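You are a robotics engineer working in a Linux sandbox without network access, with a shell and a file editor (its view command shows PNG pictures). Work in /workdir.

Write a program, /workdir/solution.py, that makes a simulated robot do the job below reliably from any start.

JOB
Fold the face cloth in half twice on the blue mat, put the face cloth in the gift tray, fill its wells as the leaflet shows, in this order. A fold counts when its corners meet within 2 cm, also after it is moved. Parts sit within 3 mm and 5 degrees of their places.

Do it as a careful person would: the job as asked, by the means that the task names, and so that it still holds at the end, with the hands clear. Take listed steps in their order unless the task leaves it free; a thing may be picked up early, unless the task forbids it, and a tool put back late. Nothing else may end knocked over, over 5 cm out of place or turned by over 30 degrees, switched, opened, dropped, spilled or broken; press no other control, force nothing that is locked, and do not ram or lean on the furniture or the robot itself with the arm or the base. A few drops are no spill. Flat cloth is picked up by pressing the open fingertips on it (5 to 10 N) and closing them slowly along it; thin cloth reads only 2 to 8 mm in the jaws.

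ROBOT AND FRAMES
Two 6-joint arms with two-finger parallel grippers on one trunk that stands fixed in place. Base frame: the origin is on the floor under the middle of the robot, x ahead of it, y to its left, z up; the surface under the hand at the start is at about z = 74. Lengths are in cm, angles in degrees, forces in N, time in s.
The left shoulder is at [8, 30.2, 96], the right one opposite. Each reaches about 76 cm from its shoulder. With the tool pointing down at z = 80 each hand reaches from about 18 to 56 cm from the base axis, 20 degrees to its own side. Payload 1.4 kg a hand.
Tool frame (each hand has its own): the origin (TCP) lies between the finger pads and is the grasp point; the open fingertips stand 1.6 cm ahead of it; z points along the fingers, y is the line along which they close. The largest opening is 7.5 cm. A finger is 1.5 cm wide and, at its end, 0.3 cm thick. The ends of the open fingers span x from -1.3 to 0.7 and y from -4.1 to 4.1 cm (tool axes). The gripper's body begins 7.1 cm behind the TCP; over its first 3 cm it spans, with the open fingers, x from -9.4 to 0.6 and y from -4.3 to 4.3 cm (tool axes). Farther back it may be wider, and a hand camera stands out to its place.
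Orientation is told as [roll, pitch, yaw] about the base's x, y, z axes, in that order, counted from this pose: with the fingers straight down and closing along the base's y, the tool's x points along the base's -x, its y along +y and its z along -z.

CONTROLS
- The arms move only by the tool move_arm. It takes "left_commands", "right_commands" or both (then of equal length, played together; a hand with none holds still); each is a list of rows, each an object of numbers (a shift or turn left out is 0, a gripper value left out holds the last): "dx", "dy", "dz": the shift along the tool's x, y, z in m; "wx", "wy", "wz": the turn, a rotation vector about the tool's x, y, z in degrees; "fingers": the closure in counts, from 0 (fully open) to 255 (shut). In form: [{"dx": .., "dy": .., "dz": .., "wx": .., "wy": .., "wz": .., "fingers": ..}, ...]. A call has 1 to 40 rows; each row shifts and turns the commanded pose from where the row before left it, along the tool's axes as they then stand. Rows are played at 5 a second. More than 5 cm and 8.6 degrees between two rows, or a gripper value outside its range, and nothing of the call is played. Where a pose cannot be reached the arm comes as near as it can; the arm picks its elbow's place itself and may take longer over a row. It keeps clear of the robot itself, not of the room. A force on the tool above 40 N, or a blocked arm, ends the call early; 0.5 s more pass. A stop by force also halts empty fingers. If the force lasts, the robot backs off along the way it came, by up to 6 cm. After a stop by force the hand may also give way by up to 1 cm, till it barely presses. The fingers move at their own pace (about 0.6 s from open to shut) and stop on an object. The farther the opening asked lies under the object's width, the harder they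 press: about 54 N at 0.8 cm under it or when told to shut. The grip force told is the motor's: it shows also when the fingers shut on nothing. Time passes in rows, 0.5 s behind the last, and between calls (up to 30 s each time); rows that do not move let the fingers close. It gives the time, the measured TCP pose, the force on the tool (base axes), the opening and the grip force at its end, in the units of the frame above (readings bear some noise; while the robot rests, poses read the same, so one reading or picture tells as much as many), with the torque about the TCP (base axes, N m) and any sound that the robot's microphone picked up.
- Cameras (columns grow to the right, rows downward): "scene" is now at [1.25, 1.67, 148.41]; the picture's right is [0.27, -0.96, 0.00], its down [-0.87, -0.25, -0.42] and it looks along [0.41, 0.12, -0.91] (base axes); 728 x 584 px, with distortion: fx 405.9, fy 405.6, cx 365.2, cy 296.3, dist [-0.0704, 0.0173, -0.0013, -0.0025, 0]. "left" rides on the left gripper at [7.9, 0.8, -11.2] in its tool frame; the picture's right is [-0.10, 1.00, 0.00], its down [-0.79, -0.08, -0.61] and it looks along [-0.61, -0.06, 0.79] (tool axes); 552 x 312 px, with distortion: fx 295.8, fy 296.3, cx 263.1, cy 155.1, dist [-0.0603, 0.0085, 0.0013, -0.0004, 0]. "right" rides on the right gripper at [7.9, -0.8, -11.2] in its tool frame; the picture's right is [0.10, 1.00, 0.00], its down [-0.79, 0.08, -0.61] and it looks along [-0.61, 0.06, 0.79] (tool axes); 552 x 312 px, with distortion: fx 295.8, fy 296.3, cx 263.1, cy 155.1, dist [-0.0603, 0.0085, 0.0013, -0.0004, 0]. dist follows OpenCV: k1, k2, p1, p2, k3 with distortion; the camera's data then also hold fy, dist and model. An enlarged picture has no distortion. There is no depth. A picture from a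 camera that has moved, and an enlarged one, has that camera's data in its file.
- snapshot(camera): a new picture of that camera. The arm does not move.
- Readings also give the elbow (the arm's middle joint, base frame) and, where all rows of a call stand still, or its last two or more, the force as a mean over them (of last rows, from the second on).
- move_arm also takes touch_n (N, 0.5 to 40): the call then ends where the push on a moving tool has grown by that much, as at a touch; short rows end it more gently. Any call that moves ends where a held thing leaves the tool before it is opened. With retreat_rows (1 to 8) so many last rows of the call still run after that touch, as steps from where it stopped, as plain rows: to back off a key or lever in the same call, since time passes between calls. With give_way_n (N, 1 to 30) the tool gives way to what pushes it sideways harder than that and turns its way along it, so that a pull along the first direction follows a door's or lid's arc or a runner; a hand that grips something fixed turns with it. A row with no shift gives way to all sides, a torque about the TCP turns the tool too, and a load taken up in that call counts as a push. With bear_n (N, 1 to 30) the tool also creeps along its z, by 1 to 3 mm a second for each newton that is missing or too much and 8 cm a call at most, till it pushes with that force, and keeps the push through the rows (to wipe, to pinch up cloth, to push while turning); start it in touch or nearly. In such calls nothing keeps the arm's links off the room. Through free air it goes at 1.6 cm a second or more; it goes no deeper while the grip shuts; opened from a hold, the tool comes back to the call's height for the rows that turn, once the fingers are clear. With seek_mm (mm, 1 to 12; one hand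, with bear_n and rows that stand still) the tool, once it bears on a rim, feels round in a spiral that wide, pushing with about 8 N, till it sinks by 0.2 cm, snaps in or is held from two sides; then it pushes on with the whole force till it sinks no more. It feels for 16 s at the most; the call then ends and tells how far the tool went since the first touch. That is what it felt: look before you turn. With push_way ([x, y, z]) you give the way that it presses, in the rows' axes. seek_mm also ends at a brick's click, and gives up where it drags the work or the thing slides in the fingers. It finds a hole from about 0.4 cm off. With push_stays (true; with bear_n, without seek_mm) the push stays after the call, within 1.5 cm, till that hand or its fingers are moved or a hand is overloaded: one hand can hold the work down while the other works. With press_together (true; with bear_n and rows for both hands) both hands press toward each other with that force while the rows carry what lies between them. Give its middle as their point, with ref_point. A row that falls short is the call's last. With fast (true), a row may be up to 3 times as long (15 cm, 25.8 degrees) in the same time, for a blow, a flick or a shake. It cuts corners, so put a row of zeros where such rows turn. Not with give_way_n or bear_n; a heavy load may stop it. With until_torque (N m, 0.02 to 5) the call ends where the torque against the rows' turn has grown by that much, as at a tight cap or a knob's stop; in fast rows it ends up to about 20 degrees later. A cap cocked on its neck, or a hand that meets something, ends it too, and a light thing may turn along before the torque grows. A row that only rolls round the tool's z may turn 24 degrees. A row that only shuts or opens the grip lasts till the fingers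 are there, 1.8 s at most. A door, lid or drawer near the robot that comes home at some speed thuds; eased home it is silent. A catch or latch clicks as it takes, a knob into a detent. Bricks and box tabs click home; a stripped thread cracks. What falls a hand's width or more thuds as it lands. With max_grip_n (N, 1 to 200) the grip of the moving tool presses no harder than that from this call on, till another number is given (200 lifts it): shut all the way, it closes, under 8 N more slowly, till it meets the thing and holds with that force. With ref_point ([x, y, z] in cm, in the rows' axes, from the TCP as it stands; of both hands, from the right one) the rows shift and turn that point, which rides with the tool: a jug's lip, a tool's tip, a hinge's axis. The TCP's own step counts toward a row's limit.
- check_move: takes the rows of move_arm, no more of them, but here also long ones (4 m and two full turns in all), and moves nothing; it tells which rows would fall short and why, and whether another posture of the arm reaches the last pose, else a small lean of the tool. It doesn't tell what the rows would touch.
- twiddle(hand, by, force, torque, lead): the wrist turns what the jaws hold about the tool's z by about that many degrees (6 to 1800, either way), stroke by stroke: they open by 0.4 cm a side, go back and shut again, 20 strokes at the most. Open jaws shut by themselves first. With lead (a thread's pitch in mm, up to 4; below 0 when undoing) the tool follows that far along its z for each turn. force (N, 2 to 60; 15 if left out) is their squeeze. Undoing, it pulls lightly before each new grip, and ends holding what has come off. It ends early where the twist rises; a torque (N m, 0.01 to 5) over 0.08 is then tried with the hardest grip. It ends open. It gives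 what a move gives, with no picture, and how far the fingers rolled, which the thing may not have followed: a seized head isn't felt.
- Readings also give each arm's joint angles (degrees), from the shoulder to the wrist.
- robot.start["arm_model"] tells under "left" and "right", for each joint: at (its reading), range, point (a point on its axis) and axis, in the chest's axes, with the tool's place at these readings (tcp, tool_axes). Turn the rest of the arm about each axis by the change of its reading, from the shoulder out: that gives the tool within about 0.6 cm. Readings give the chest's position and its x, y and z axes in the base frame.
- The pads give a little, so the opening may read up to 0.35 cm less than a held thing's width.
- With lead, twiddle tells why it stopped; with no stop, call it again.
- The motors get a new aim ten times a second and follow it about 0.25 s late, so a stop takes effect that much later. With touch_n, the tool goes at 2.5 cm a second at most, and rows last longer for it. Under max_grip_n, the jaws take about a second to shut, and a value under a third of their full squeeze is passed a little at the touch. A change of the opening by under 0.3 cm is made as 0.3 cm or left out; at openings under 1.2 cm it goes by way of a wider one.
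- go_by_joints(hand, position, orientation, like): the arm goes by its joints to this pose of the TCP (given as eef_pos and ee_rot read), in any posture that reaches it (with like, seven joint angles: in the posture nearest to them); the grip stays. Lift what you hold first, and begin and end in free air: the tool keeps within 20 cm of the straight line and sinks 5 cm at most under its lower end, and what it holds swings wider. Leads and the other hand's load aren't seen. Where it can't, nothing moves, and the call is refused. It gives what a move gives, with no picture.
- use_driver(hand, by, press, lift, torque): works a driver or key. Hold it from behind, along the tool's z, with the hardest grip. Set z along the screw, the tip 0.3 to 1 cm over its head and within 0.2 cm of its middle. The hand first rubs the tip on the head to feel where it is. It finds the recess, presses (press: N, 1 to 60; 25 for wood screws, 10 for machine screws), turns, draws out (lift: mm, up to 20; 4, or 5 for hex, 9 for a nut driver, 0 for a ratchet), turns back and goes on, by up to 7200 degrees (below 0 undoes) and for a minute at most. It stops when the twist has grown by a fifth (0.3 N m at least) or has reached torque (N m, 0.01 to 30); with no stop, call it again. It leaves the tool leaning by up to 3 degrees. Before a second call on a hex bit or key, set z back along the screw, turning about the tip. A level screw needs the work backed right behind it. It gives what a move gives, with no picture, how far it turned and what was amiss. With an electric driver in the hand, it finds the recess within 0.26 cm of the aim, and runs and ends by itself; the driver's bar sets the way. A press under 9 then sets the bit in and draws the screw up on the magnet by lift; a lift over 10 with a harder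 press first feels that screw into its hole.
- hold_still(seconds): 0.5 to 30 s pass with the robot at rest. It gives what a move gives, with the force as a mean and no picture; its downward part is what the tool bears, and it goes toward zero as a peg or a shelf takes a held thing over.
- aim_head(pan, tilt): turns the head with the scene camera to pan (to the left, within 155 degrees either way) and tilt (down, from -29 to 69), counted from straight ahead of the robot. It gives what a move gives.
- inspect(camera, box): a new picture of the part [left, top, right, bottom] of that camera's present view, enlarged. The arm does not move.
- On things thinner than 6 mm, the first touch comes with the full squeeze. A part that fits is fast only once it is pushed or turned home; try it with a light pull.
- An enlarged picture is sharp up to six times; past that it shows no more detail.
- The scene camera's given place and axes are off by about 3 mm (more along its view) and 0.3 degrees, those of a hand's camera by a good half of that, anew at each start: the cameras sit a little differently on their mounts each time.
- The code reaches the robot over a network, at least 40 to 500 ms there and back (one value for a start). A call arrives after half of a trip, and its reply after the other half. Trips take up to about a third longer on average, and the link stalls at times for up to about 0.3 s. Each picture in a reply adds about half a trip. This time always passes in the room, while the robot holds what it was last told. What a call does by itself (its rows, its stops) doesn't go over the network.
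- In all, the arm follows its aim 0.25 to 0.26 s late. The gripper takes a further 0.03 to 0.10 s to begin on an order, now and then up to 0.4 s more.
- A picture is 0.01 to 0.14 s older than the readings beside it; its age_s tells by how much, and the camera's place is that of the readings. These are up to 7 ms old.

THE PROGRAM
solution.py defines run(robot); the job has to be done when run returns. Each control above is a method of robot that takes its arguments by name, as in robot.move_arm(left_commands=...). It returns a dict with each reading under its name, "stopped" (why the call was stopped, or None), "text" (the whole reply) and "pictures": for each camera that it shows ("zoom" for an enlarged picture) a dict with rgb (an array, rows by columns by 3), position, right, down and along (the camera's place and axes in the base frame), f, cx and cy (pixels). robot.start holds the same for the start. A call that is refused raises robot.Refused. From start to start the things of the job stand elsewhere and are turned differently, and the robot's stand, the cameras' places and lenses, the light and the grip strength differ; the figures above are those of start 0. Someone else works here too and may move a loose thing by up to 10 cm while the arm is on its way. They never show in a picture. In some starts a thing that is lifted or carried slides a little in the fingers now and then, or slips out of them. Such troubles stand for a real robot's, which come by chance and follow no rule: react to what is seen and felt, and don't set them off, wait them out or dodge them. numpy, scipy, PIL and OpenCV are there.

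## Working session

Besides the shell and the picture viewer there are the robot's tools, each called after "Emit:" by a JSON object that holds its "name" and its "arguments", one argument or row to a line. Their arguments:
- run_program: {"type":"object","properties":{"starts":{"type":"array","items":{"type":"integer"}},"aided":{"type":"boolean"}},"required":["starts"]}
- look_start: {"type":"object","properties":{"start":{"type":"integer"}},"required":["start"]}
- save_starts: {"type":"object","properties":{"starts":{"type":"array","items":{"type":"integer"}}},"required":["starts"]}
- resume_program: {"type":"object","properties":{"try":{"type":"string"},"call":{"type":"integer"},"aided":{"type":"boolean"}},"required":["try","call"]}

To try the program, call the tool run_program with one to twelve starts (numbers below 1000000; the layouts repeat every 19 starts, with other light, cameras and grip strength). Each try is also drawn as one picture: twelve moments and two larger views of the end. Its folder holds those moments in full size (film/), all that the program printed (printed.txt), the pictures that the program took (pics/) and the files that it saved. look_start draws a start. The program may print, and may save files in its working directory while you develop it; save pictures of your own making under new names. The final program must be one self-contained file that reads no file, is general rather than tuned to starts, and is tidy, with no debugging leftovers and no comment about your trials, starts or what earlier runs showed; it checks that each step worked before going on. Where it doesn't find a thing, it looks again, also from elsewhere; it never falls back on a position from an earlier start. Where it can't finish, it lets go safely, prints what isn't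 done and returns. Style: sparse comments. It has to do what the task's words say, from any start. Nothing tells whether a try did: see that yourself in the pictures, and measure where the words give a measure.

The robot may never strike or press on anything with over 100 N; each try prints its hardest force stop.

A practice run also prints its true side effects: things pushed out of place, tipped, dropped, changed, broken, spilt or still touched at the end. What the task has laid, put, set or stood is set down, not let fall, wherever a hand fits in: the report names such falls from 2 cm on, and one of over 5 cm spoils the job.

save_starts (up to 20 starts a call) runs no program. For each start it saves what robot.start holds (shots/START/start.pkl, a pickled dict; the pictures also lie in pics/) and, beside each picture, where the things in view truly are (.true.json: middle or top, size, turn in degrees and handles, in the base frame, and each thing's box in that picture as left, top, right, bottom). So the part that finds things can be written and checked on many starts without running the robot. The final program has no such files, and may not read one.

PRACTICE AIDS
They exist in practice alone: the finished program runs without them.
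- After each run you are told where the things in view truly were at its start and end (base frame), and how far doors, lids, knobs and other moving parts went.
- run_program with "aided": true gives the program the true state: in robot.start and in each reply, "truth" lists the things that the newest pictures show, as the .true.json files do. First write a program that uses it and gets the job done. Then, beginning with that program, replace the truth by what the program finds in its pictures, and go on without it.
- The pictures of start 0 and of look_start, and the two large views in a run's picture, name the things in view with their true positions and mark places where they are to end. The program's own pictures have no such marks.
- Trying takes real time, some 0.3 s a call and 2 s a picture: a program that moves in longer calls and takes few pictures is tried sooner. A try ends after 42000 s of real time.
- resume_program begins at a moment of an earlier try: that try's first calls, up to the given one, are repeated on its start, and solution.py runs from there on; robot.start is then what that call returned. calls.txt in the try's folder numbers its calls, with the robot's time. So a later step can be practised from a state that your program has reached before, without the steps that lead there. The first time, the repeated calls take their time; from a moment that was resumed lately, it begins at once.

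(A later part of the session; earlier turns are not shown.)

```bash
cd /workdir; cat src/j_cloth.py
```

```text
class Hold:
    """A hand at a point of the cloth's edge, or at many. A stage is: run in from that point, height, tip, opening."""

    def __init__(self, hand, flip, lean, edge, inward, floor=MAT_Z):
        self.hand, self.flip, self.lean = hand, flip, lean
        self.edge, self.inward = at(edge, floor), inward

    def moved(self, edge, inward, floor=MAT_Z):
        return Hold(self.hand, self.flip, self.lean, edge, inward, floor)

    def pose(self, stage):
        R = tipped(self.inward + 90 * self.flip, self.lean, self.inward, stage[2])
        p = self.edge + way(self.inward) * stage[0] + UP * stage[1] - R @ FINGERTIP
        return p, np.broadcast_to(R, p.shape + (3,))

    def path(self, stages):
        return [self.pose(stage) for stage in stages]

    def ease(self, room, stages):
        ease = np.full(self.edge.shape[:-1] or 1, 1.8)
        for stage in stages:
            p, R = self.pose(stage)
            left = ease > 0
            if left.any():
                ease[left] = np.minimum(ease[left], room.ease(self.hand, p.reshape(-1, 3)[left], R.reshape(-1, 3, 3)[left], stage[3]))
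        return ease


class Pinch:
    """The inner finger stands on the cloth at this depth, and the outer one slides in from beside the edge."""

    def __init__(self, depth, tip, press=0, least=0.0, held=0.0):
        self.depth, self.tip, self.press, self.least, self.held = depth, tip, press, least, held
        self.opening = (depth + 0.9) / way(tip)[0]
        self.stages = [self.stage(self.opening), self.stage(0.4, 4)]

    def stage(self, opening, lift=0):
        half = way(self.tip) * opening / 2
        return self.depth - half[0], 0.1 + half[1] + lift, self.tip, opening


class Folder:
    """Spreads the cloth, folds it twice and puts it in the tray."""
    CORNER, END, STACK, UNPINCH = Pinch(3.2, 0, 7, 0.15), Pinch(3.8, 4, 9, 0.58), Pinch(6.0, 10, 9, 0.5, 1.3), Pinch(6.0, 0)
    INSET, END_FROM_CREASE, END_SHIFT, STRIPE, STACK_FROM_END = 2.0, 9.8, 0.35, 10.7, 4.2
    # The second fold draws the outer layer in. For that, the first leaves the top layer askew, its two corners ahead by these.
    SKEW, LEEWAY = 1.1, np.array([-0.65, 0.8])
    HANG = [(2, 17, 25, 0.4)] + [(-4, 28.4, 25, 0.4)] * 4
    LAY = [(-3, 25.9, 25, 0.4), (3.5, 21.9, 25, 0.4), (15.5, 9.9, 25, 0.4)]
    BACK = [(12, 10, 25, 0.4), (7, 6, 25, 0.4), (2.8, 2.6, 25, 0.4)]
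    DROP = [(2.4, 1.7, 25, 3.0), (-0.3, 5.2, 17, 3.0), (-1.3, 9.1, 0, 3.0)]
    END_UP = [(7, 4.3, 0, 0.8), (13.8, 8.5, -10, 0.8)]
    END_DOWN = [(-7.3, 6.5, -25, 0.8), (-4.1, 4, -25, 0.8), (-4.5, 4, -25, 0.8)]
    END_DROP = [(-4.1, 3, -25, 4.3), (-2.7, 3.5, 0, 4.3), (0.3, 4.1, 20, 4.3), (3.3, 4.6, 20, 4.3), (3.6, 8.5, 10, 4.3)]
    STACK_UP = [(8, 4.5, 25, 1.2), (11, 9, 25, 1.2), (12, 15.5, 25, 1.2)]
    STACK_DOWN = [(14, 15, 25, 1.2), (14, 9.5, 25, 1.2), (10.5, 6.5, 25, 1.2), (8, 4.5, 25, 1.2)]
    STACK_DROP = [(6.2, 2.6, 12, 1.2), UNPINCH.stage(1.2, 1.8), UNPINCH.stage(6.6, 1.1), UNPINCH.stage(6.6, 7)]

    def __init__(self, worker):
        self.worker, self.room = worker, worker.room
        self.ahead, self.side, self.seen, self.done = 0.0, 1, None, 0
        self.ways = list(product(worker.hands, (1, -1), (0, 15, 30, -15)))

    def mask(self, view, area, in_tray=False):
        w = self.worker
        hidden = cover(view, [w.board.box()] + [w.tray.box()] * (not in_tray) + [f.solid() for f in w.found.values()], 2)
        shown = cover(view, [at(area, MAT_Z)]) & cover(view, [at(w.mat_area, MAT_Z)]) & ~(hidden | w.robot_in(view))
        return cloth_mask(view, w.mat, shown, in_tray)

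    def outline(self, round_about=None, levels=(CLOTH_TOP,), in_tray=False):
        """The cloth's outline, from an enlarged picture of that area or of where it is found."""
        w = self.worker
        if round_about is None:
            view = w.snap()
            self.seen = self.mask(view, rectangle(((w.back - w.mat_front) / 2, 55), ((w.back + w.mat_front) / 2, 15)))
            round_about = outline_of(view, self.seen)
            if not len(round_about):
                raise Mishap('the cloth is not to be seen')
        low, high = round_about[:, :2].min(0) - 3, round_about[:, :2].max(0) + 3
        low[0] = max(low[0], w.mat_front + 0.3)
        area = rectangle((high - low) / 2, (high + low) / 2)
        view = w.zoom(w.view, at(area, MAT_Z + 1))
        return outline_of(view, self.mask(view, area, in_tray), levels)

    def quad(self, layers, length):
        """The corners of the folded cloth, if it lies square with about that length."""
        quad = quad_of(self.outline(levels=CLOTH_TOP + np.array([0, 0.8 * (layers - 1)])), self.ahead)
        if quad is None or abs(dist(quad, np.roll(quad, -1, 0)) - [CLOTH_SIDE / 2, length] * 2).max() > 2.6:
            raise Mishap('the folded cloth does not lie square')
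        self.ahead = heading(quad[2] - quad[1]) - 90
        return quad

    def unmoved(self):
        """Whether what shows of the cloth's rim is where it was seen."""
        w, view = self.worker, self.worker.snap()
        cloth, mat = cloth_and_mat(view, w.mat)
        clear = w.robot_in(view) == 0
        inside = clear & ndi.binary_erosion(self.seen, iterations=3)
        return (mat > np.maximum(cloth, 0.4))[inside].sum() < 30 + 0.03 * inside.sum()

    def sighted(self, hold, height):
        """The hold, moved onto the cloth's edge as the hand's own camera sees it."""
        w, out = self.worker, -way(hold.inward)
        view, ends = w.snap(hold.hand), hold.edge + np.cross(UP, out) * [[-1.8], [1.8]]
        beside = cover(view, [np.vstack([ends + out * run for run in (-0.5, 2)])])
        shares = cloth_and_mat(view, mat_colour(view, beside) if beside.sum() > 100 else w.mat)
        offsets = edge_offsets(view, *shares, ends[:, :2], out, MAT_Z + height, 1.8)
        return hold if offsets is None else hold.moved(hold.edge + out * offsets.mean(), hold.inward)

    def slide(self, hold, stages, openings, shift=0.0, **options):
        """Moves the hand in step with its fingers, which are quicker by a row."""
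        poses = hold.path(stages[1:] + stages[-1:] * 2)
        self.worker.move({hold.hand: [(p + shift, R, opening) for (p, R), opening in zip(poses, np.r_[openings, openings[-1]])]}, **options)

    def pinch(self, hold, pinch):
        """Gives how far from its aim the hand came down."""
        w, hand = self.worker, hold.hand
        above, R = hold.pose(pinch.stage(pinch.opening))
        w.go(hand, above + UP * 1.3)
        w.settle([hand])
        push = dict(bear_n=pinch.press, push_way=(R.T @ -UP).tolist())
        w.stay(hand, 7, may_stop=True, **dict(push, bear_n=3.0))
        w.stay(hand, 7, may_stop=True, **push)
        miss, openings = hand.p - above, np.linspace(pinch.opening, 0, 9)
        self.slide(hold, [pinch.stage(a) for a in openings.clip(pinch.held)], openings, miss, may_stop=True, max_grip_n=200, **push)
        if hand.opening > pinch.held + 1.4 or hand.grip < 5:
            w.jaws([hand], 0)
        caught = hand.opening
        w.go(hand, hand.p + UP * 1.5)
        if caught < pinch.least or hand.opening < 0.15:
            raise Mishap('the %s fingers did not catch the cloth' % hand.name)
        return miss

    def grasp(self, holds, pinch):
        w = self.worker
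        for hold in holds:
            w.jaws([hold.hand], pinch.opening)
            w.travel(hold.hand, *hold.pose(pinch.stage(pinch.opening, 4)))
        if not self.unmoved():
            raise Mishap('the cloth was moved')
        if w.tray_moved():
            raise Mishap('the tray was moved')
        return [self.pinch(self.sighted(hold, 0.5), pinch) for hold in holds]

    def carry(self, holds, stages, step=1.5):
        self.worker.move({hold.hand: hold.path(stages) for hold in holds}, step=step)
        if any(hold.hand.opening < 0.15 for hold in holds):
            raise Mishap('the cloth slipped from the fingers')

    def hanging(self, hands):
        """A solid round the cloth that hangs from these hands."""
        spread = 5 if len(hands) > 1 else 8
        below = [hand.p + grid((-spread, spread), (-spread, spread), (0, MAT_Z - hand.p[2])) for hand in hands]
        return [np.vstack(below)]

    def let_go(self, holds, stages):
        w, hands = self.worker, [hold.hand for hold in holds]
        self.carry(holds, stages[:1])
        w.jaws(hands, stages[0][3])
        self.carry(holds, stages[1:], 2)
        w.park(*hands)

    def corner_hold(self, hand, flip, lean, corner, yaw, side):
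        """A hand on the edge that leaves the corner with that heading; side is 1 at the edge's left end."""
        return Hold(hand, flip, lean, corner + way(yaw)[..., :2] * self.INSET, yaw - 90 * side)

    def corner_holds(self, ends):
        """For the right and the left hand, the ways to hold its end of an edge."""
        return [[self.corner_hold(hand, hand.side, lean, *end, hand.side) for lean in leans]
                for hand, end, leans in zip(self.worker.hands[::-1], ends, ((20, 30, 10, 38), (10, 20, 0, 30)))]

    def apart(self, *holds):
        """The gap between the two hands as they pinch."""
        one, other = (Room.BALLS[:, :3] @ R.T + p for p, R in (hold.pose(self.CORNER.stage(0.4)) for hold in holds))
        return (dist(one[:, None], other) - Room.BALLS[:, 3:] - Room.BALLS[:, 3]).min()

    def plan_corners(self, pairs):
        """Holds for both hands on one of these pairs of corners, or None."""
        for right, left in pairs:
            ways = self.corner_holds([(right.p, right.ahead), (left.p, left.behind)])
            ways = [[(hold.ease(self.room, self.CORNER.stages)[0], i, hold) for i, hold in enumerate(some)] for some in ways]
            fit, holds = max(((min(one, other, self.apart(a, b) - 1.5, 1.0) - (i + j) / 50, [a, b])
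                              for (one, i, a), (other, j, b) in product(*ways)), key=lambda option: option[0])
            if fit > 0.45:
                return holds

    def gaps(self, rims):
        return np.minimum(self.room.gap(rims, far=5.0), rims[..., 0].min(-1) - self.worker.mat_front + 1)

    def drags(self, outline, held, other, side):
        """Ways to drag one corner till its edge is taut: how well both hands then get at that edge, the hold, and where it ends."""
        goals = held.p + grid(np.arange(-20, 21, 2), np.arange(-20, 21, 2))
        goals = goals[dist(goals, other.p) > (25 if other.flaw < 2.2 else 32)]
        if held.flaw > 3.5 or not len(goals):
            return
        trails = goals + unit(other.p - goals) * np.minimum(dist(goals, other.p), 26.5)[:, None]
        rim, yaws = outline[::8], heading(trails - goals)
        share = (dist(rim, other.p) / (dist(rim, other.p) + dist(rim, held.p)))[:, None]
        swept = rim + share * (goals - held.p)[:, None] + (1 - share) * (trails - other.p)[:, None]
        value = np.minimum(self.gaps(at(swept, MAT_Z)), 3.5) / 2 - dist(goals, held.p) / 15 - held.flaw / 5
        ways = self.corner_holds([(goals, yaws), (trails, yaws + 180)][::-side])
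        value += np.min([np.max([hold.ease(self.room, self.CORNER.stages) for hold in some], 0) for some in ways], 0).clip(-3, 1.3)
        some, yaw = np.argsort(-value)[:25], held.behind if side > 0 else held.ahead
        for how in self.ways:
            hold, there = self.corner_hold(*how, held.p, yaw, side), self.corner_hold(*how, goals[some], yaws[some], side)
            ease = np.minimum(hold.ease(self.room, self.CORNER.stages), there.ease(self.room, self.DROP)).clip(max=1.0)
            total = value[some] + ease + 5 * (ease > 0.3) - abs(hold.lean) / 100 - abs(wrap(yaws[some] - yaw)) / 150
            best = total.argmax()
            if ease[best] > 0:
                yield total[best], hold, hold.moved(there.edge[best], there.inward[best])

    def plan_drag(self, outline, pairs):
        """Where no two corners show on one edge, a corner's edge is drawn out of the heap."""
        edges = [(pair[k], pair[1 - k], 2 * k - 1) for pair in pairs[:1] for k in (0, 1)]
        edges = edges or [(corner, Corner(outline, round((corner.run - side * CLOTH_SIDE) / 0.2)), side)
                          for corner in corners_of(outline)[:3] for side in (1, -1)]
        drags = [drag for edge in edges for drag in self.drags(outline, *edge)]
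        if not drags:
            raise Mishap('no corner of the cloth is in reach')
        return max(drags, key=lambda drag: drag[0])[1:]

    def free_corners(self):
        """Holds on two corners of one edge; the cloth is dragged by one corner until there are such."""
        for _ in range(4):
            outline = self.outline()
            pairs = corner_pairs(outline)
            holds = self.plan_corners(pairs)
            if holds:
                return holds
            hold, there = self.plan_drag(outline, pairs)
            self.grasp([hold], self.CORNER)
            self.carry([there], self.BACK[-1:])
            self.let_go([there], self.DROP)
        raise Mishap('two corners of the cloth could not be got at')

    def edge_hold(self, hand, lean, origin, ahead):
        """A hand at its end of the edge that has its middle at origin."""
        return Hold(hand, -hand.side, lean, origin + way(ahead + 90)[..., :2] * hand.side * (CLOTH_SIDE / 2 - self.INSET), ahead)

    def tray_holds(self, hold, middle):
        """The four ways to lay the cloth in the tray; middle is from the held edge to its middle, along and across."""
        tray = self.worker.tray
        inward = tray.pose[2] + 90 * np.arange(4)
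        return hold.moved(tray.world(Tray.COMPARTMENT) - turn(UP, inward) @ at(middle, 0), inward, MAT_Z + Tray.FLOOR)

    def plan_spread(self, holds):
        """Where to lay the cloth out so that all later steps are in reach: its near edge's middle, heading, leans, and the end to fold over."""
        w, room = self.worker, self.room
        x = grid(np.arange(max(27, w.mat_front + 4.5), 39, 1.5), np.arange(-2, 38, 0.75), np.arange(-18, 19, 6))
        rim = along(rectangle((8.5, CLOTH_SIDE / 2), (8.5, 0)), 1.5)[0]
        gaps = self.gaps(at(x[:, None, :2], MAT_Z) + at(rim, 0) @ turn(UP, x[:, 2]).swapaxes(1, 2))
        x, gaps = (a[gaps > min(1.5, gaps.max() - 0.5)] for a in (x, gaps))
        leans, stages = (10, 20, 30), [self.HANG[-1], self.LAY[-1]] + self.DROP
        first = np.array([[self.edge_hold(hold.hand, lean, x[:, :2], x[:, 2]).ease(room, stages) - abs(lean - hold.lean) / 40
                           for lean in leans] for hold in holds])
        keep = np.argsort(-first.max(1).min(0) - np.minimum(gaps, 3.5) / 2)[:300]
        x, gaps, first, scores = x[keep], gaps[keep], first[..., keep], []
        for side in (1, -1):
            def end(side, run):
                return x[:, :2] + (way(x[:, 2]) * run + way(x[:, 2] + 90) * side * CLOTH_SIDE / 2)[:, :2], x[:, 2] - 90 * side
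            second = [self.second_ease(Hold(*how, *end(side, 4.5)), end(-side, 4.5)[0]) for how in self.ways]
            near = x[:, :2] - way(x[:, 2] + 90)[:, :2] * side * (CLOTH_SIDE / 2 - self.STACK_FROM_END)
            third = [self.stack_ease(Hold(*how, near, x[:, 2]), (7.5, side * (7 - self.STACK_FROM_END))).max(0) for how in self.ways]
            ease = np.array([*first.max(1), np.max(second, 0), np.max(third, 0)])
            scores.append(ease.min(0) + 0.1 * ease.sum(0) + np.minimum(gaps, 3.5) / 2 - abs(x[:, 2]) / 60 - x[:, 0] / 60 + 0.15 * side)
        other, best = np.unravel_index(np.argmax(scores), np.shape(scores))
        return x[best, :2], x[best, 2], [leans[e[:, best].argmax()] for e in first], 1 - 2 * other

    def fold_once(self):
        """Hangs the cloth by two corners, lays over half of it down, and brings those corners back onto the other two."""
        w, holds = self.worker, self.free_corners()
        origin, ahead, leans, self.side = self.plan_spread(holds)
        hands = [hold.hand for hold in holds]

        def edge():
            return [self.edge_hold(hand, lean, origin, ahead) for hand, lean in zip(hands, leans)]
        self.grasp(holds, self.CORNER)
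        self.carry(holds, [self.CORNER.stage(0.4, 6.5)], 2.5)
        w.settle(hands, 0.3, 1)
        self.carry(edge(), self.HANG, 2.5)
        if w.tray_moved(self.hanging(hands)):
            origin, ahead, leans, self.side = self.plan_spread(holds)
            self.carry(edge(), self.HANG[1:], 2.5)
        for again in range(3):
            if again:
                self.carry(edge(), self.LAY[1::-1] + self.HANG[1:], 2.5)
            self.carry(edge(), self.LAY)
            corners = self.laid_corners(origin, ahead)
            if corners is not None:
                break
        else:
            raise Mishap('the cloth did not lie out flat')
        self.ahead, leeway = heading(corners[1] - corners[0]) - 90, self.LEEWAY[::-self.side]
        origin, ahead = self.advanced(corners.mean(0) - way(self.ahead + 90)[:2] * self.side * self.SKEW, self.ahead, leeway)
        self.carry(edge(), self.BACK)
        w.settle(hands, 0.2, 2)
        for _ in range(2):
            leads = self.corner_leads(corners)
            if leads is None or abs(leads - leeway).max() < 0.35:
                break
            origin, ahead = self.advanced(origin, ahead, 0.8 * (leeway - leads).clip(-1.5, 1.5))
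            self.carry(edge(), self.BACK[-1:])
            w.settle(hands, 0.15, 2)
        self.let_go(edge(), self.DROP)

    def laid_corners(self, origin, ahead):
        """The right and the left corner that lie on the mat; None unless a straight edge runs between them."""
        outline = self.outline(origin + rectangle((5, 15), (2, 0)) @ turn(UP, ahead)[:2, :2].T)
        found = [corner for corner in corners_of(outline) if corner.flaw < 3]
        ends = [origin + way(ahead + 90 * side)[:2] * CLOTH_SIDE / 2 for side in (-1, 1)]
        corners = np.array([min((corner.p for corner in found), key=lambda p: dist(p, end), default=origin) for end in ends])
        if dist(corners, ends).max() < 6 and abs(dist(*corners) - CLOTH_SIDE) < 1.3:
            run, off = ((outline - corners.mean(0)) @ turn(UP, heading(corners[1] - corners[0]))[:2, :2]).T
            if np.ptp(off[(abs(run) < 12.5) & (off > -4)]) < 0.85:
                return corners

    def advanced(self, origin, ahead, shifts):
        """An edge's middle and heading after its right and left corner have gone ahead by these."""
        return origin + way(ahead)[:2] * shifts.mean(), ahead - np.degrees((shifts[1] - shifts[0]) / CLOTH_SIDE)

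    def corner_leads(self, corners):
        """How far the two held corners would come to lie ahead of these, told by the stripe on the top layer."""
        w, out = self.worker, way(self.ahead)
        view = w.zoom(w.view, [at(corners, MAT_Z) + out * run for run in (-3, 17)])
        shares = colour_shares(view, w.mat)
        return edge_offsets(view, shares['cream'] + shares['white'], shares['purple'], corners + out[:2] * self.STRIPE, out, MAT_Z + 2)

    def second_ease(self, hold, goal):
        return np.minimum(hold.ease(self.room, self.END.stages + self.END_UP[-1:]),
                          hold.moved(goal, hold.inward).ease(self.room, self.END_DOWN[:1] + self.END_DROP)) - abs(hold.lean) / 60

    def fold_twice(self):
        """Brings one end over onto the other."""
        w, quad = self.worker, self.quad(2, CLOTH_SIDE)
        start, goal = (quad[j] + unit(quad[k] - quad[j]) * self.END_FROM_CREASE for k, j in ((3, 2), (0, 1))[::self.side])
        goal = goal + way(self.ahead)[:2] * self.END_SHIFT
        hold = max((Hold(*how, start, self.ahead - 90 * self.side) for how in self.ways),
                   key=lambda hold: min(self.second_ease(hold, goal)[0], 1.2 - abs(hold.lean) / 60) + 0.1 * hold.flip * self.side)
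        miss, = self.grasp([hold], self.END)
        over = hold.moved(goal, hold.inward)
        w.move({hold.hand: hold.path(self.END_UP) + over.path(self.END_DOWN)}, step=1.5)
        out = way(hold.inward)
        over = over.moved(self.sighted(over, 1.5).edge + miss - 2 * out * (miss @ out), over.inward)
        self.carry([over], self.END_DOWN[-1:])
        w.settle([hold.hand], 0.15, 2)
        self.let_go([over], self.END_DROP)

    def stack_ease(self, hold, middle):
        there = self.tray_holds(hold, middle).ease(self.room, self.STACK_DOWN[:2] + self.STACK_DROP)
        return np.minimum(hold.ease(self.room, self.STACK.stages + self.STACK_UP[-1:]), there[:, None]) - abs(hold.lean) / 60

    def near_edge(self, quad):
        """Where the folded cloth is held, the heading in from there, and the way from there to its middle."""
        open_end, spine = quad[[0, 3][::self.side]]
        edge, inward = open_end + unit(spine - open_end) * self.STACK_FROM_END, heading(quad[0] - quad[3]) + 90
        return edge, inward, turn(UP, -inward)[:2, :2] @ (quad.mean(0) - edge) + [0.4, 0]

    def unpinch(self, hold):
        """Lets go while the inner finger pins the layers, so that they do not slide."""
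        w, openings = self.worker, np.linspace(1.2, 6.6, 7)
        self.carry([hold], self.STACK_DROP[:2])
        w.settle([hold.hand], 0.2, 1)
        self.carry([hold], [self.UNPINCH.stage(1.2, 1.1)])
        self.slide(hold, [self.UNPINCH.stage(a, 1.1) for a in openings], openings)
        self.carry([hold], self.STACK_DROP[-1:])
        w.park(hold.hand)

    def to_tray(self):
        """Lifts the folded cloth by its near edge and drags it down into the tray."""
        w, (edge, inward, middle) = self.worker, self.near_edge(self.quad(4, CLOTH_SIDE / 2))

        def scores(hold):
            turns = wrap(self.tray_holds(hold, middle).inward - inward)
            return np.minimum(self.stack_ease(hold, middle)[:, 0], 1.2 - abs(hold.lean) / 60) - abs(turns) / 600
        hold = max((Hold(*how, edge, inward) for how in self.ways), key=lambda hold: scores(hold).max())
        hand = hold.hand
        self.grasp([hold], self.STACK)
        self.carry([hold], self.STACK_UP)
        w.settle([hand], 0.3, 1)
        for _ in range(4):
            there, best = self.tray_holds(hold, middle), scores(hold).argmax()
            over = hold.moved(there.edge[best], there.inward[best], there.edge[best, 2])
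            above = over.pose(self.STACK_DOWN[0])
            w.move({hand: list(zip(*hand.kin.arc(hand.aim, above, 4))) + [above] * 3}, step=2.5)
            if not w.tray_moved(self.hanging([hand])):
                self.carry([over], self.STACK_DOWN[1:])
                if not w.tray_moved(self.hanging([hand])):
                    break
                self.carry([over], self.STACK_UP)
        self.unpinch(over)
        self.ahead = over.inward
        self.check_in_tray()

    def check_in_tray(self):
        w = self.worker
        w.find_tray()
        area = w.tray.world(at(rectangle((9.5, 9.5), Tray.COMPARTMENT[:2]), 0))
        outline = self.outline(area, CLOTH_TOP + Tray.FLOOR + np.array([0, 2.4]), True)
        if len(outline) < 150 or outside_by(area[:, :2], outline).max() > 1.5:
            raise Mishap('the cloth does not lie in the tray')
        w.cloth_packed = True

    def back_off(self):
        """Lays down what the hands hold of the cloth, and takes them away."""
        w = self.worker
        for hand in w.hands:
            hand.resync()
        holding = [hand for hand in w.hands if hand.width == 0 and hand.opening > 0.15]
        if holding:
            drops = [max(0, hand.p[2] - MAT_Z - 7) for hand in holding]
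            w.move({hand: [(hand.p + drop * (way(self.ahead) / 2 - UP), hand.R)] for hand, drop in zip(holding, drops)}, 1.5, may_stop=True)
        away = [hand for hand in w.hands if not w.parked(hand)]
        if away:
            w.jaws(away, 4.0, may_stop=True)
            w.move({hand: [(at(hand.p, max(hand.p[2], MAT_Z + 12)), hand.R)] for hand in away}, 2, may_stop=True)
        for hand in away:
            w.park(hand)

    def step(self):
        self.worker.survey()
        (self.fold_once, self.fold_twice, self.to_tray)[self.done]()
        self.done += 1

    def fold_and_pack(self):
        persist(self.step, self.back_off, lambda: self.done == 3, 10)
```

```bash
cd /workdir; cat src/k_pack.py src/z_run.py
```

```text
PAD = np.array([-0.3, 0.0, 0.9])
YAWS = np.arange(0.0, 360.0, 15.0)


def turns_left(R):
    """By how many quarter turns a good with these axes is from standing upright."""
    return int(round(1 - R[2, 2]))


class Grip:
    """The fingers on a good that lies level with these axes; p and R are the good's pose in the tool's axes."""

    def __init__(self, good, axes, yaw, lean):
        self.good, self.yaw, self.lean = good, yaw, lean
        self.R = grip_axes(yaw, lean).T @ axes
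        self.p = PAD - self.R[:, 2] * good.handle * (turns_left(axes) < 2)
        self.width = good.extent(self.R[1])
        self.opening = min(self.width + 1.8, 7.5)
        self.cost = abs(lean - 10) / 100 + self.width / 20

    @property
    def points(self):
        return self.good.corners @ self.R.T + self.p

    def tool(self, p, R):
        """The tool's pose when the good has this one."""
        R = R @ self.R.T
        return p - R @ self.p, R

    def leans(self):
        """The leans at which the good can be set down, each with its axes there at no yaw."""
        leans = [lean for lean in self.lean + np.array([0, -90, 90]) if abs(lean) < 65]
        return [(lean, self.good.levelled(grip_axes(0, lean) @ self.R)) for lean in leans]


def grips_on(good, axes):
    upright = abs(axes[2, 2]) > 0.9
    yaws = YAWS if good.round and upright else heading(axes[:, 0 if upright else 2]) + 90 * np.arange(4)
    grips = [Grip(good, axes, yaw, lean) for yaw in yaws for lean in (range(-20, 41, 10) if upright else range(-45, 51, 5))]
    return [grip for grip in grips if grip.width < 6.8 and (good.name != 'brush' or abs(grip.R[1, 2]) < 0.5 or not upright)]


class Planner:
    """Chooses a good's next move: into its well, or to a spot on the mat from which it gets nearer to that."""
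    ENOUGH = 0.25

    def __init__(self, worker, good, failed=()):
        self.worker, self.room, self.good, self.failed, self.known = worker, worker.room, good, failed, {}
        spots = at(grid(np.arange(max(26, worker.mat_front + 6), 49, 3.0), np.arange(-12, 46, 3.0)), MAT_Z)
        gaps = self.room.gap(spots[:, None], but=[good.name], far=9.0)
        costs = dist(spots[:, :2], (34, 8)) / 40 - gaps / 6
        chosen = np.argsort(costs)[:36]
        chosen = chosen[gaps[chosen] > min(5.5, gaps.max() - 0.5)]
        self.spots, self.costs = spots[chosen], (costs[chosen] - costs.min()) / 2

    def ease(self, hand, p, R, opening, back):
        return np.minimum(*(self.room.ease(hand, q, R, opening, [self.good.name]) for q in (p, p + back))).clip(max=1.0)

    def at_pick(self, hand, grips, found):
        p, R = map(np.array, zip(*(grip.tool(found.p, found.R) for grip in grips)))
        ease = np.zeros(len(grips))
        for opening in {grip.opening for grip in grips}:
            some = np.array([grip.opening == opening for grip in grips])
            ease[some] = self.ease(hand, p[some] + UP * 0.2, R[some], opening, -Packer.HOVER * R[some, :, 2])
        return ease - abs(R[:, 2, 1]) / 2

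    def on_mat(self, hand, grip, lean, axes):
        """For each spot and yaw of the tool, how well the good is set down or picked up there."""
        height = self.good.extent(axes[2]) / 2 - (grip_axes(0, lean) @ grip.p)[2]
        key = hand, lean, round(height, 1)
            p, R = np.repeat(self.spots + UP * height, len(YAWS), 0), np.tile(grip_axes(YAWS, lean), (len(self.spots), 1, 1))
            self.known[key] = self.ease(hand, p + UP * 0.2, R, 7.0, -Packer.HOVER * R[..., 2]).reshape(-1, len(YAWS))

    def at_well(self, hand, grip):
        """How well the good goes into its well in this grip, and its best axes there."""
        seat, axes = seated(self.good, self.worker.tray), grip.leans()[0][1]
        yaws = YAWS if self.good.round else heading(seat.R[:, 0]) - heading(axes[:, 0]) + np.array([0, 180])
        key = hand, grip.lean, grip.width, self.good.round or round(yaws[0]) % 360
            p, R = grip.tool(seat.p, turn(UP, yaws) @ axes)
            ease = np.minimum(self.ease(hand, p + UP * 0.7, R, grip.width + 0.8, 3.5 * UP) + 0.3, hand.margin(p, R) / 8)
            self.known[key] = ease.clip(max=1.0) + np.minimum(hand.margin(p, R), 40) / 400 - 0.1
        return self.known[key].max(), turn(UP, yaws[self.known[key].argmax()]) @ axes

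    def onward(self, axes):
        """For each spot and each turn of the good there, how well its next step forward can be done."""
        key = tuple((axes[:, 2] if self.good.round else axes.ravel()).round().astype(int))
            best = np.full((len(self.spots), len(YAWS)), -1.0)
            for hand, grip in product(self.worker.hands, grips_on(self.good, axes)):
                goals = [self.on_mat(hand, grip, *down).max() for down in grip.leans() if turns_left(down[1]) < turns_left(axes)]
                goal = self.at_well(hand, grip)[0] if turns_left(axes) == 0 else max(goals, default=0)
                if goal > 0:
                    here = np.roll(self.on_mat(hand, grip, grip.lean, axes), -round(grip.yaw / 15), 1)
                    best = np.maximum(best, np.minimum(here, goal) - grip.cost / 2)
            self.known[key] = best

    def moves(self, hand, grip, pick, direct):
        """Where the good can go in this grip: value, fit, hand, grip, place and axes; no place means its well."""
        turns = turns_left(grip.leans()[0][1])
        if direct and turns == 0:
            ease, axes = self.at_well(hand, grip)
            fit = min(pick, ease)
            yield fit + 0.1 * (pick + ease) + 3 * (fit > 2 * self.ENOUGH) - grip.cost, fit, hand, grip, None, axes
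        for lean, axes in grip.leans():
            if turns_left(axes) <= turns:
                fit = np.minimum(pick, self.on_mat(hand, grip, lean, axes))
                value = fit + np.minimum(self.onward(axes), 0.8) - self.costs[:, None] - abs(wrap(YAWS - grip.yaw)) / 900 - grip.cost - 1
                value += (fit > self.ENOUGH) * (turns - turns_left(axes)) * 1.5
                i, j = np.unravel_index(value.argmax(), value.shape)
                yield value[i, j], fit[i, j], hand, grip, self.spots[i] + UP * self.good.extent(axes[2]) / 2, turn(UP, YAWS[j]) @ axes

    def choose(self, moves):
        def worth(move):
            value, _, hand, grip = move[:4]
            return value - 0.3 * sum(hand is h and grip.width == g.width and abs(grip.lean - g.lean) <= 10 for h, g in self.failed)
        moves = [move for move in moves if move[1] > 0.05]
        if not moves:
            raise Mishap('the %s is out of reach' % self.good.name)
        self.best = max(moves, key=worth)
        return self.best[2:]

    def plan(self, found):
        level = self.good.levelled(found.R)
        grips, flat = grips_on(self.good, level), tilt_of(found.R @ level.T) < 6
        return self.choose(move for hand in self.worker.hands for grip, pick in zip(grips, self.at_pick(hand, grips, found))
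                           if pick > 0 for move in self.moves(hand, grip, pick, flat))


class Packer:
    """Takes the goods to their wells."""
    HOVER = 6.0
    ASIDE = {'left': (15, 30, 88.5), 'right': (-25, 30, 88.5)}
    DEPTH = Tray.FOAM - Tray.FLOOR
    FEELERS = ((0, 0), (0.3, 180), (0.3, 0), (0.25, 90), (0.25, -90))

    def __init__(self, worker):
        self.worker, self.room, self.failed = worker, worker.room, []

    def pick(self, hand, grip, found):
        w = self.worker
        p, R = grip.tool(found.p, found.R)
        w.jaws([hand], grip.opening)
        w.travel(hand, p - R[:, 2] * self.HOVER, R)
        seen = found
        for back, reach, blurs in ((3.5, 0.5, COARSE), (1.8, 0.2, ())):
            view, before = w.snap(hand), seen
            sight = Sight(view, w.mat, found.p, w.fingers_in(view, hand))
            seen = free_fit(sight, before, np.eye(3), np.array([reach, reach, 0.05, 1, 1, 2]), blurs + FINE)
            self.note('pick', hand, view, seen, before)
            if seen.score < 0.5 or dist(seen.p, before.p) > 3 * reach:
                raise Mishap('the %s is not where it was' % found.good.name)
            p = grip.tool(seen.p, found.R)[0]
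            w.go(hand, p - R[:, 2] * back, R, step=2)
            w.settle([hand], 0.15, 1)
        w.go(hand, p, step=1)
        w.settle([hand], 0.15, 2)
        w.jaws([hand], 0, max_grip_n=30 if found.good.round else 48)
        if abs(hand.opening + 0.1 - grip.width) > 0.5:
            raise Mishap('the fingers did not close on the %s' % found.good.name)
        grip.p = grip.p + hand.R.T @ (p - hand.p) * [1, 0, 1]
        hand.load = grip
        w.lose(found.good, p)

    def note(self, *a):
        pass

    def feel(self, hand, view):
        """Finds how the good sits in the fingers."""
        w, grip = self.worker, hand.load
        held = Found(grip.good, hand.p + hand.R @ grip.p, hand.R @ grip.R)
        sight = Sight(view, w.mat, held.p, w.fingers_in(view, hand))
        seen = free_fit(sight, held, hand.R, np.array([0.15, 0.08, 0.25, 0.2, 0.4, 0.3]), FINE)
        self.note('feel', hand, view, seen, held)
        grip.p, grip.R = hand.R.T @ (seen.p - hand.p), hand.R.T @ seen.R
        return seen

    def bear(self, hand, force, rows, **options):
        self.worker.stay(hand, rows, bear_n=force, push_way=(hand.R.T @ -UP).tolist(), **options)

    def release(self, hand, spare):
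        w, width = self.worker, hand.load.width
        w.jaws([hand], min(width + spare, 7.5))
        hand.load = None
        hand.resync()
        w.go(hand, hand.p - unit(hand.R[:, 2] - UP) * self.HOVER, step=2)

    def set_down(self, hand, p, R):
        w, grip = self.worker, hand.load
        w.travel(hand, *grip.tool(p + UP * 1.5, R))
        self.feel(hand, w.snap(hand))
        w.go(hand, *grip.tool(p + UP * 0.4, R), step=1)
        w.settle([hand], 0.2, 1)
        self.bear(hand, 4, 6)
        found = Found(grip.good, at(hand.p + hand.R @ grip.p, p[2]), R)
        self.release(hand, 1.8)
        w.place(found)

    def sight_well(self, hand, R):
        """Brings the good over its well; gives the tool's pose with the good seated, as the hand's camera sees both."""
        w, grip = self.worker, hand.load
        seat, drift = seated(grip.good, w.tray).p, np.zeros(6)
        w.travel(hand, *grip.tool(seat + UP * (self.DEPTH + 2.8), R))
        for prior, height in (((0.6, 0.4), 1.4), ((0.25, 0.15), 0.6)):
            view = w.snap(hand)
            held = self.feel(hand, view)
            hidden = cover(view.shifted(drift), w.others(grip.good) + w.cloth_solid(w.tray), 4)
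            hidden |= w.fingers_in(view, hand) | cover(view, [held.solid()], 2)
            placed = place_camera(view.shifted(drift), w.tray, hidden, prior)
            if placed is None:
                raise Mishap('the tray is not where it was')
            drift = drift + placed[0]
            back = from_rotvec(-drift[:3])
            goal = Found(grip.good, view.pos + back @ (seat - view.pos - drift[3:]), back @ R)
            self.note('well', hand, view, goal, held)
            p, axes = grip.tool(goal.p, goal.R)
            self.lower(hand, p + UP * (self.DEPTH + height), axes)
        return p, axes

    def lower(self, hand, p, R):
        """The joints' friction acts alike only on the way down, so each correction comes from above."""
        hand.resync()
        self.worker.move({hand: [(p + UP * 0.7, R), (p, R)]}, step=0.5)
        if dist(hand.p, p) > 1.5:
            raise Mishap('the well is out of reach')

    def try_well(self, hand, p, R):
        """Lets the good down at this pose of the tool; whether it went in."""
        for _ in range(4):
            if dist(hand.p[:2], p[:2]) < 0.08 and hand.p[2] > p[2] + self.DEPTH + 0.2:
                break
            self.lower(hand, p + UP * (self.DEPTH + 0.6), R)
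        self.bear(hand, 5, 8)
        return hand.p[2] < p[2] + 0.6 * self.DEPTH

    def insert(self, hand, R):
        w, good = self.worker, hand.load.good
        p, R = self.sight_well(hand, R)
        ahead = heading(-R[:, 0])
        if not any(self.try_well(hand, p + way(ahead + angle) * shift, R) for shift, angle in self.FEELERS):
            raise Mishap('the %s did not go into its well' % good.name)
        self.release(hand, 0.8)

    def check_seated(self, good):
        """Looks whether the good stands in its well; if not, it counts as loose again."""
        w, seat = self.worker, seated(good, self.worker.tray)
        nearer = [solid for solid in w.others(good) if dist(solid.mean(0), w.view.pos) < dist(seat.p, w.view.pos)]
        sight = w.sight(w.zoom(w.view, seat.solid(), 12), seat.p, nearer + w.cloth_solid(w.tray), MAT_Z + Tray.FOAM)
        inside = free_fit(sight, seat, seat.R, np.array([0.1, 0.1, 0.03, 0.5, 0.5, 1.5]), FINE)
        amiss = free_fit(sight, seat, seat.R, np.array([0.5, 0.5, 0.5, 8, 8, 8]), COARSE + FINE)
        self.note('seat', None, sight.view, inside, amiss)
        w.packed = [other for other in w.packed if other is not good]
        if inside.score < max(0.7, amiss.score - 0.15):
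            w.lose(good, seat.p)
            raise Mishap('the %s does not sit in its well' % good.name)
        w.packed.append(good)
        w.place(seat)

    def onward(self, hand, direct):
        planner = Planner(self.worker, hand.load.good)
        return planner.choose(planner.moves(hand, hand.load, 1.0, direct))[2:]

    def deliver(self, hand, p, R):
        w, grip = self.worker, hand.load
        if p is not None:
            self.set_down(hand, p, R)
            return w.park(hand)
        self.failed.append((hand, grip))
        self.insert(hand, R)
        w.park(hand)
        w.find_tray()
        self.check_seated(grip.good)

    def step(self, good):
        """Makes the good's next move. One that did not go in is set down for a new grip, unless the tray was moved."""
        w = self.worker
        for hand in w.hands:
            if hand.load:
                return self.deliver(hand, *self.onward(hand, w.tray_moved()))
        w.survey()
        if good.name not in w.found:
            raise Mishap('the %s is not to be seen' % good.name)
        found = w.close_look(w.found[good.name])
        if dist(found.p, seated(good, w.tray).p) < 0.4 and tilt_of(found.R) < 8:
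            return w.packed.append(good)
        try:
            hand, grip, p, R = Planner(w, good, self.failed).plan(found)
            self.failed.append((hand, grip))
            self.pick(hand, grip, found)
            self.failed.pop()
        except Mishap:
            w.doubt(found)
            raise
        self.deliver(hand, p, R)

    def back_off(self):
        """Gets the hands out of the way after a mishap; a good that is still held goes aside, out of the tray's sight line."""
        w = self.worker
        for hand in w.hands:
            hand.resync()
            if hand.load and hand.opening > hand.load.width - 0.6:
                w.go(hand, hand.p + UP * 3)
                w.travel(hand, *hand.kin.pose(np.r_[self.ASIDE[hand.name], hand.kin.polar(hand.p, hand.R)[3:]]))
            elif not w.parked(hand):
                if hand.load:
                    w.lose(hand.load.good, hand.p)
                hand.load = None
                w.jaws([hand], min(7.5, hand.opening + 1.5), may_stop=True)
                w.go(hand, hand.p - unit(hand.R[:, 2] - UP) * self.HOVER, step=2, may_stop=True)
                w.park(hand)

    def pack(self, good):
        self.failed = []
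        persist(lambda: self.step(good), self.back_off, lambda: good in self.worker.packed, 14)

    def fill_wells(self):
        """Packs the goods in order, and looks at them all once more at the end."""
        w = self.worker
        for _ in range(3):
            for good in w.goods:
                if good not in w.packed:
                    self.pack(good)
            for good in w.goods[:-1]:
                with suppress(Mishap):
                    self.check_seated(good)
            if len(w.packed) == len(w.goods):
                return
        raise Mishap('the goods do not stay in their wells')

    def put_away(self):
        """Sets a good that is still held down on the mat."""
        for hand in self.worker.hands:
            if hand.load:
                self.set_down(hand, *self.onward(hand, False))


def run(robot):
    worker = Worker(robot)
    folder, packer = Folder(worker), Packer(worker)
    try:
        worker.get_ready()
        folder.fold_and_pack()
        packer.fill_wells()
        print('The cloth is folded and in the tray, and the wells are filled.')
    except (Mishap, robot.Refused) as mishap:
        left = ['first fold', 'second fold', 'cloth into the tray'][folder.done:]
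        left += ['%s into its well' % good.name for good in worker.goods if good not in worker.packed]
        print('Stopped, as %s. Not done: %s.' % (mishap, ', '.join(left)))
        for tidy in (packer.put_away, packer.back_off):
            with suppress(Mishap, robot.Refused):
                tidy()
```

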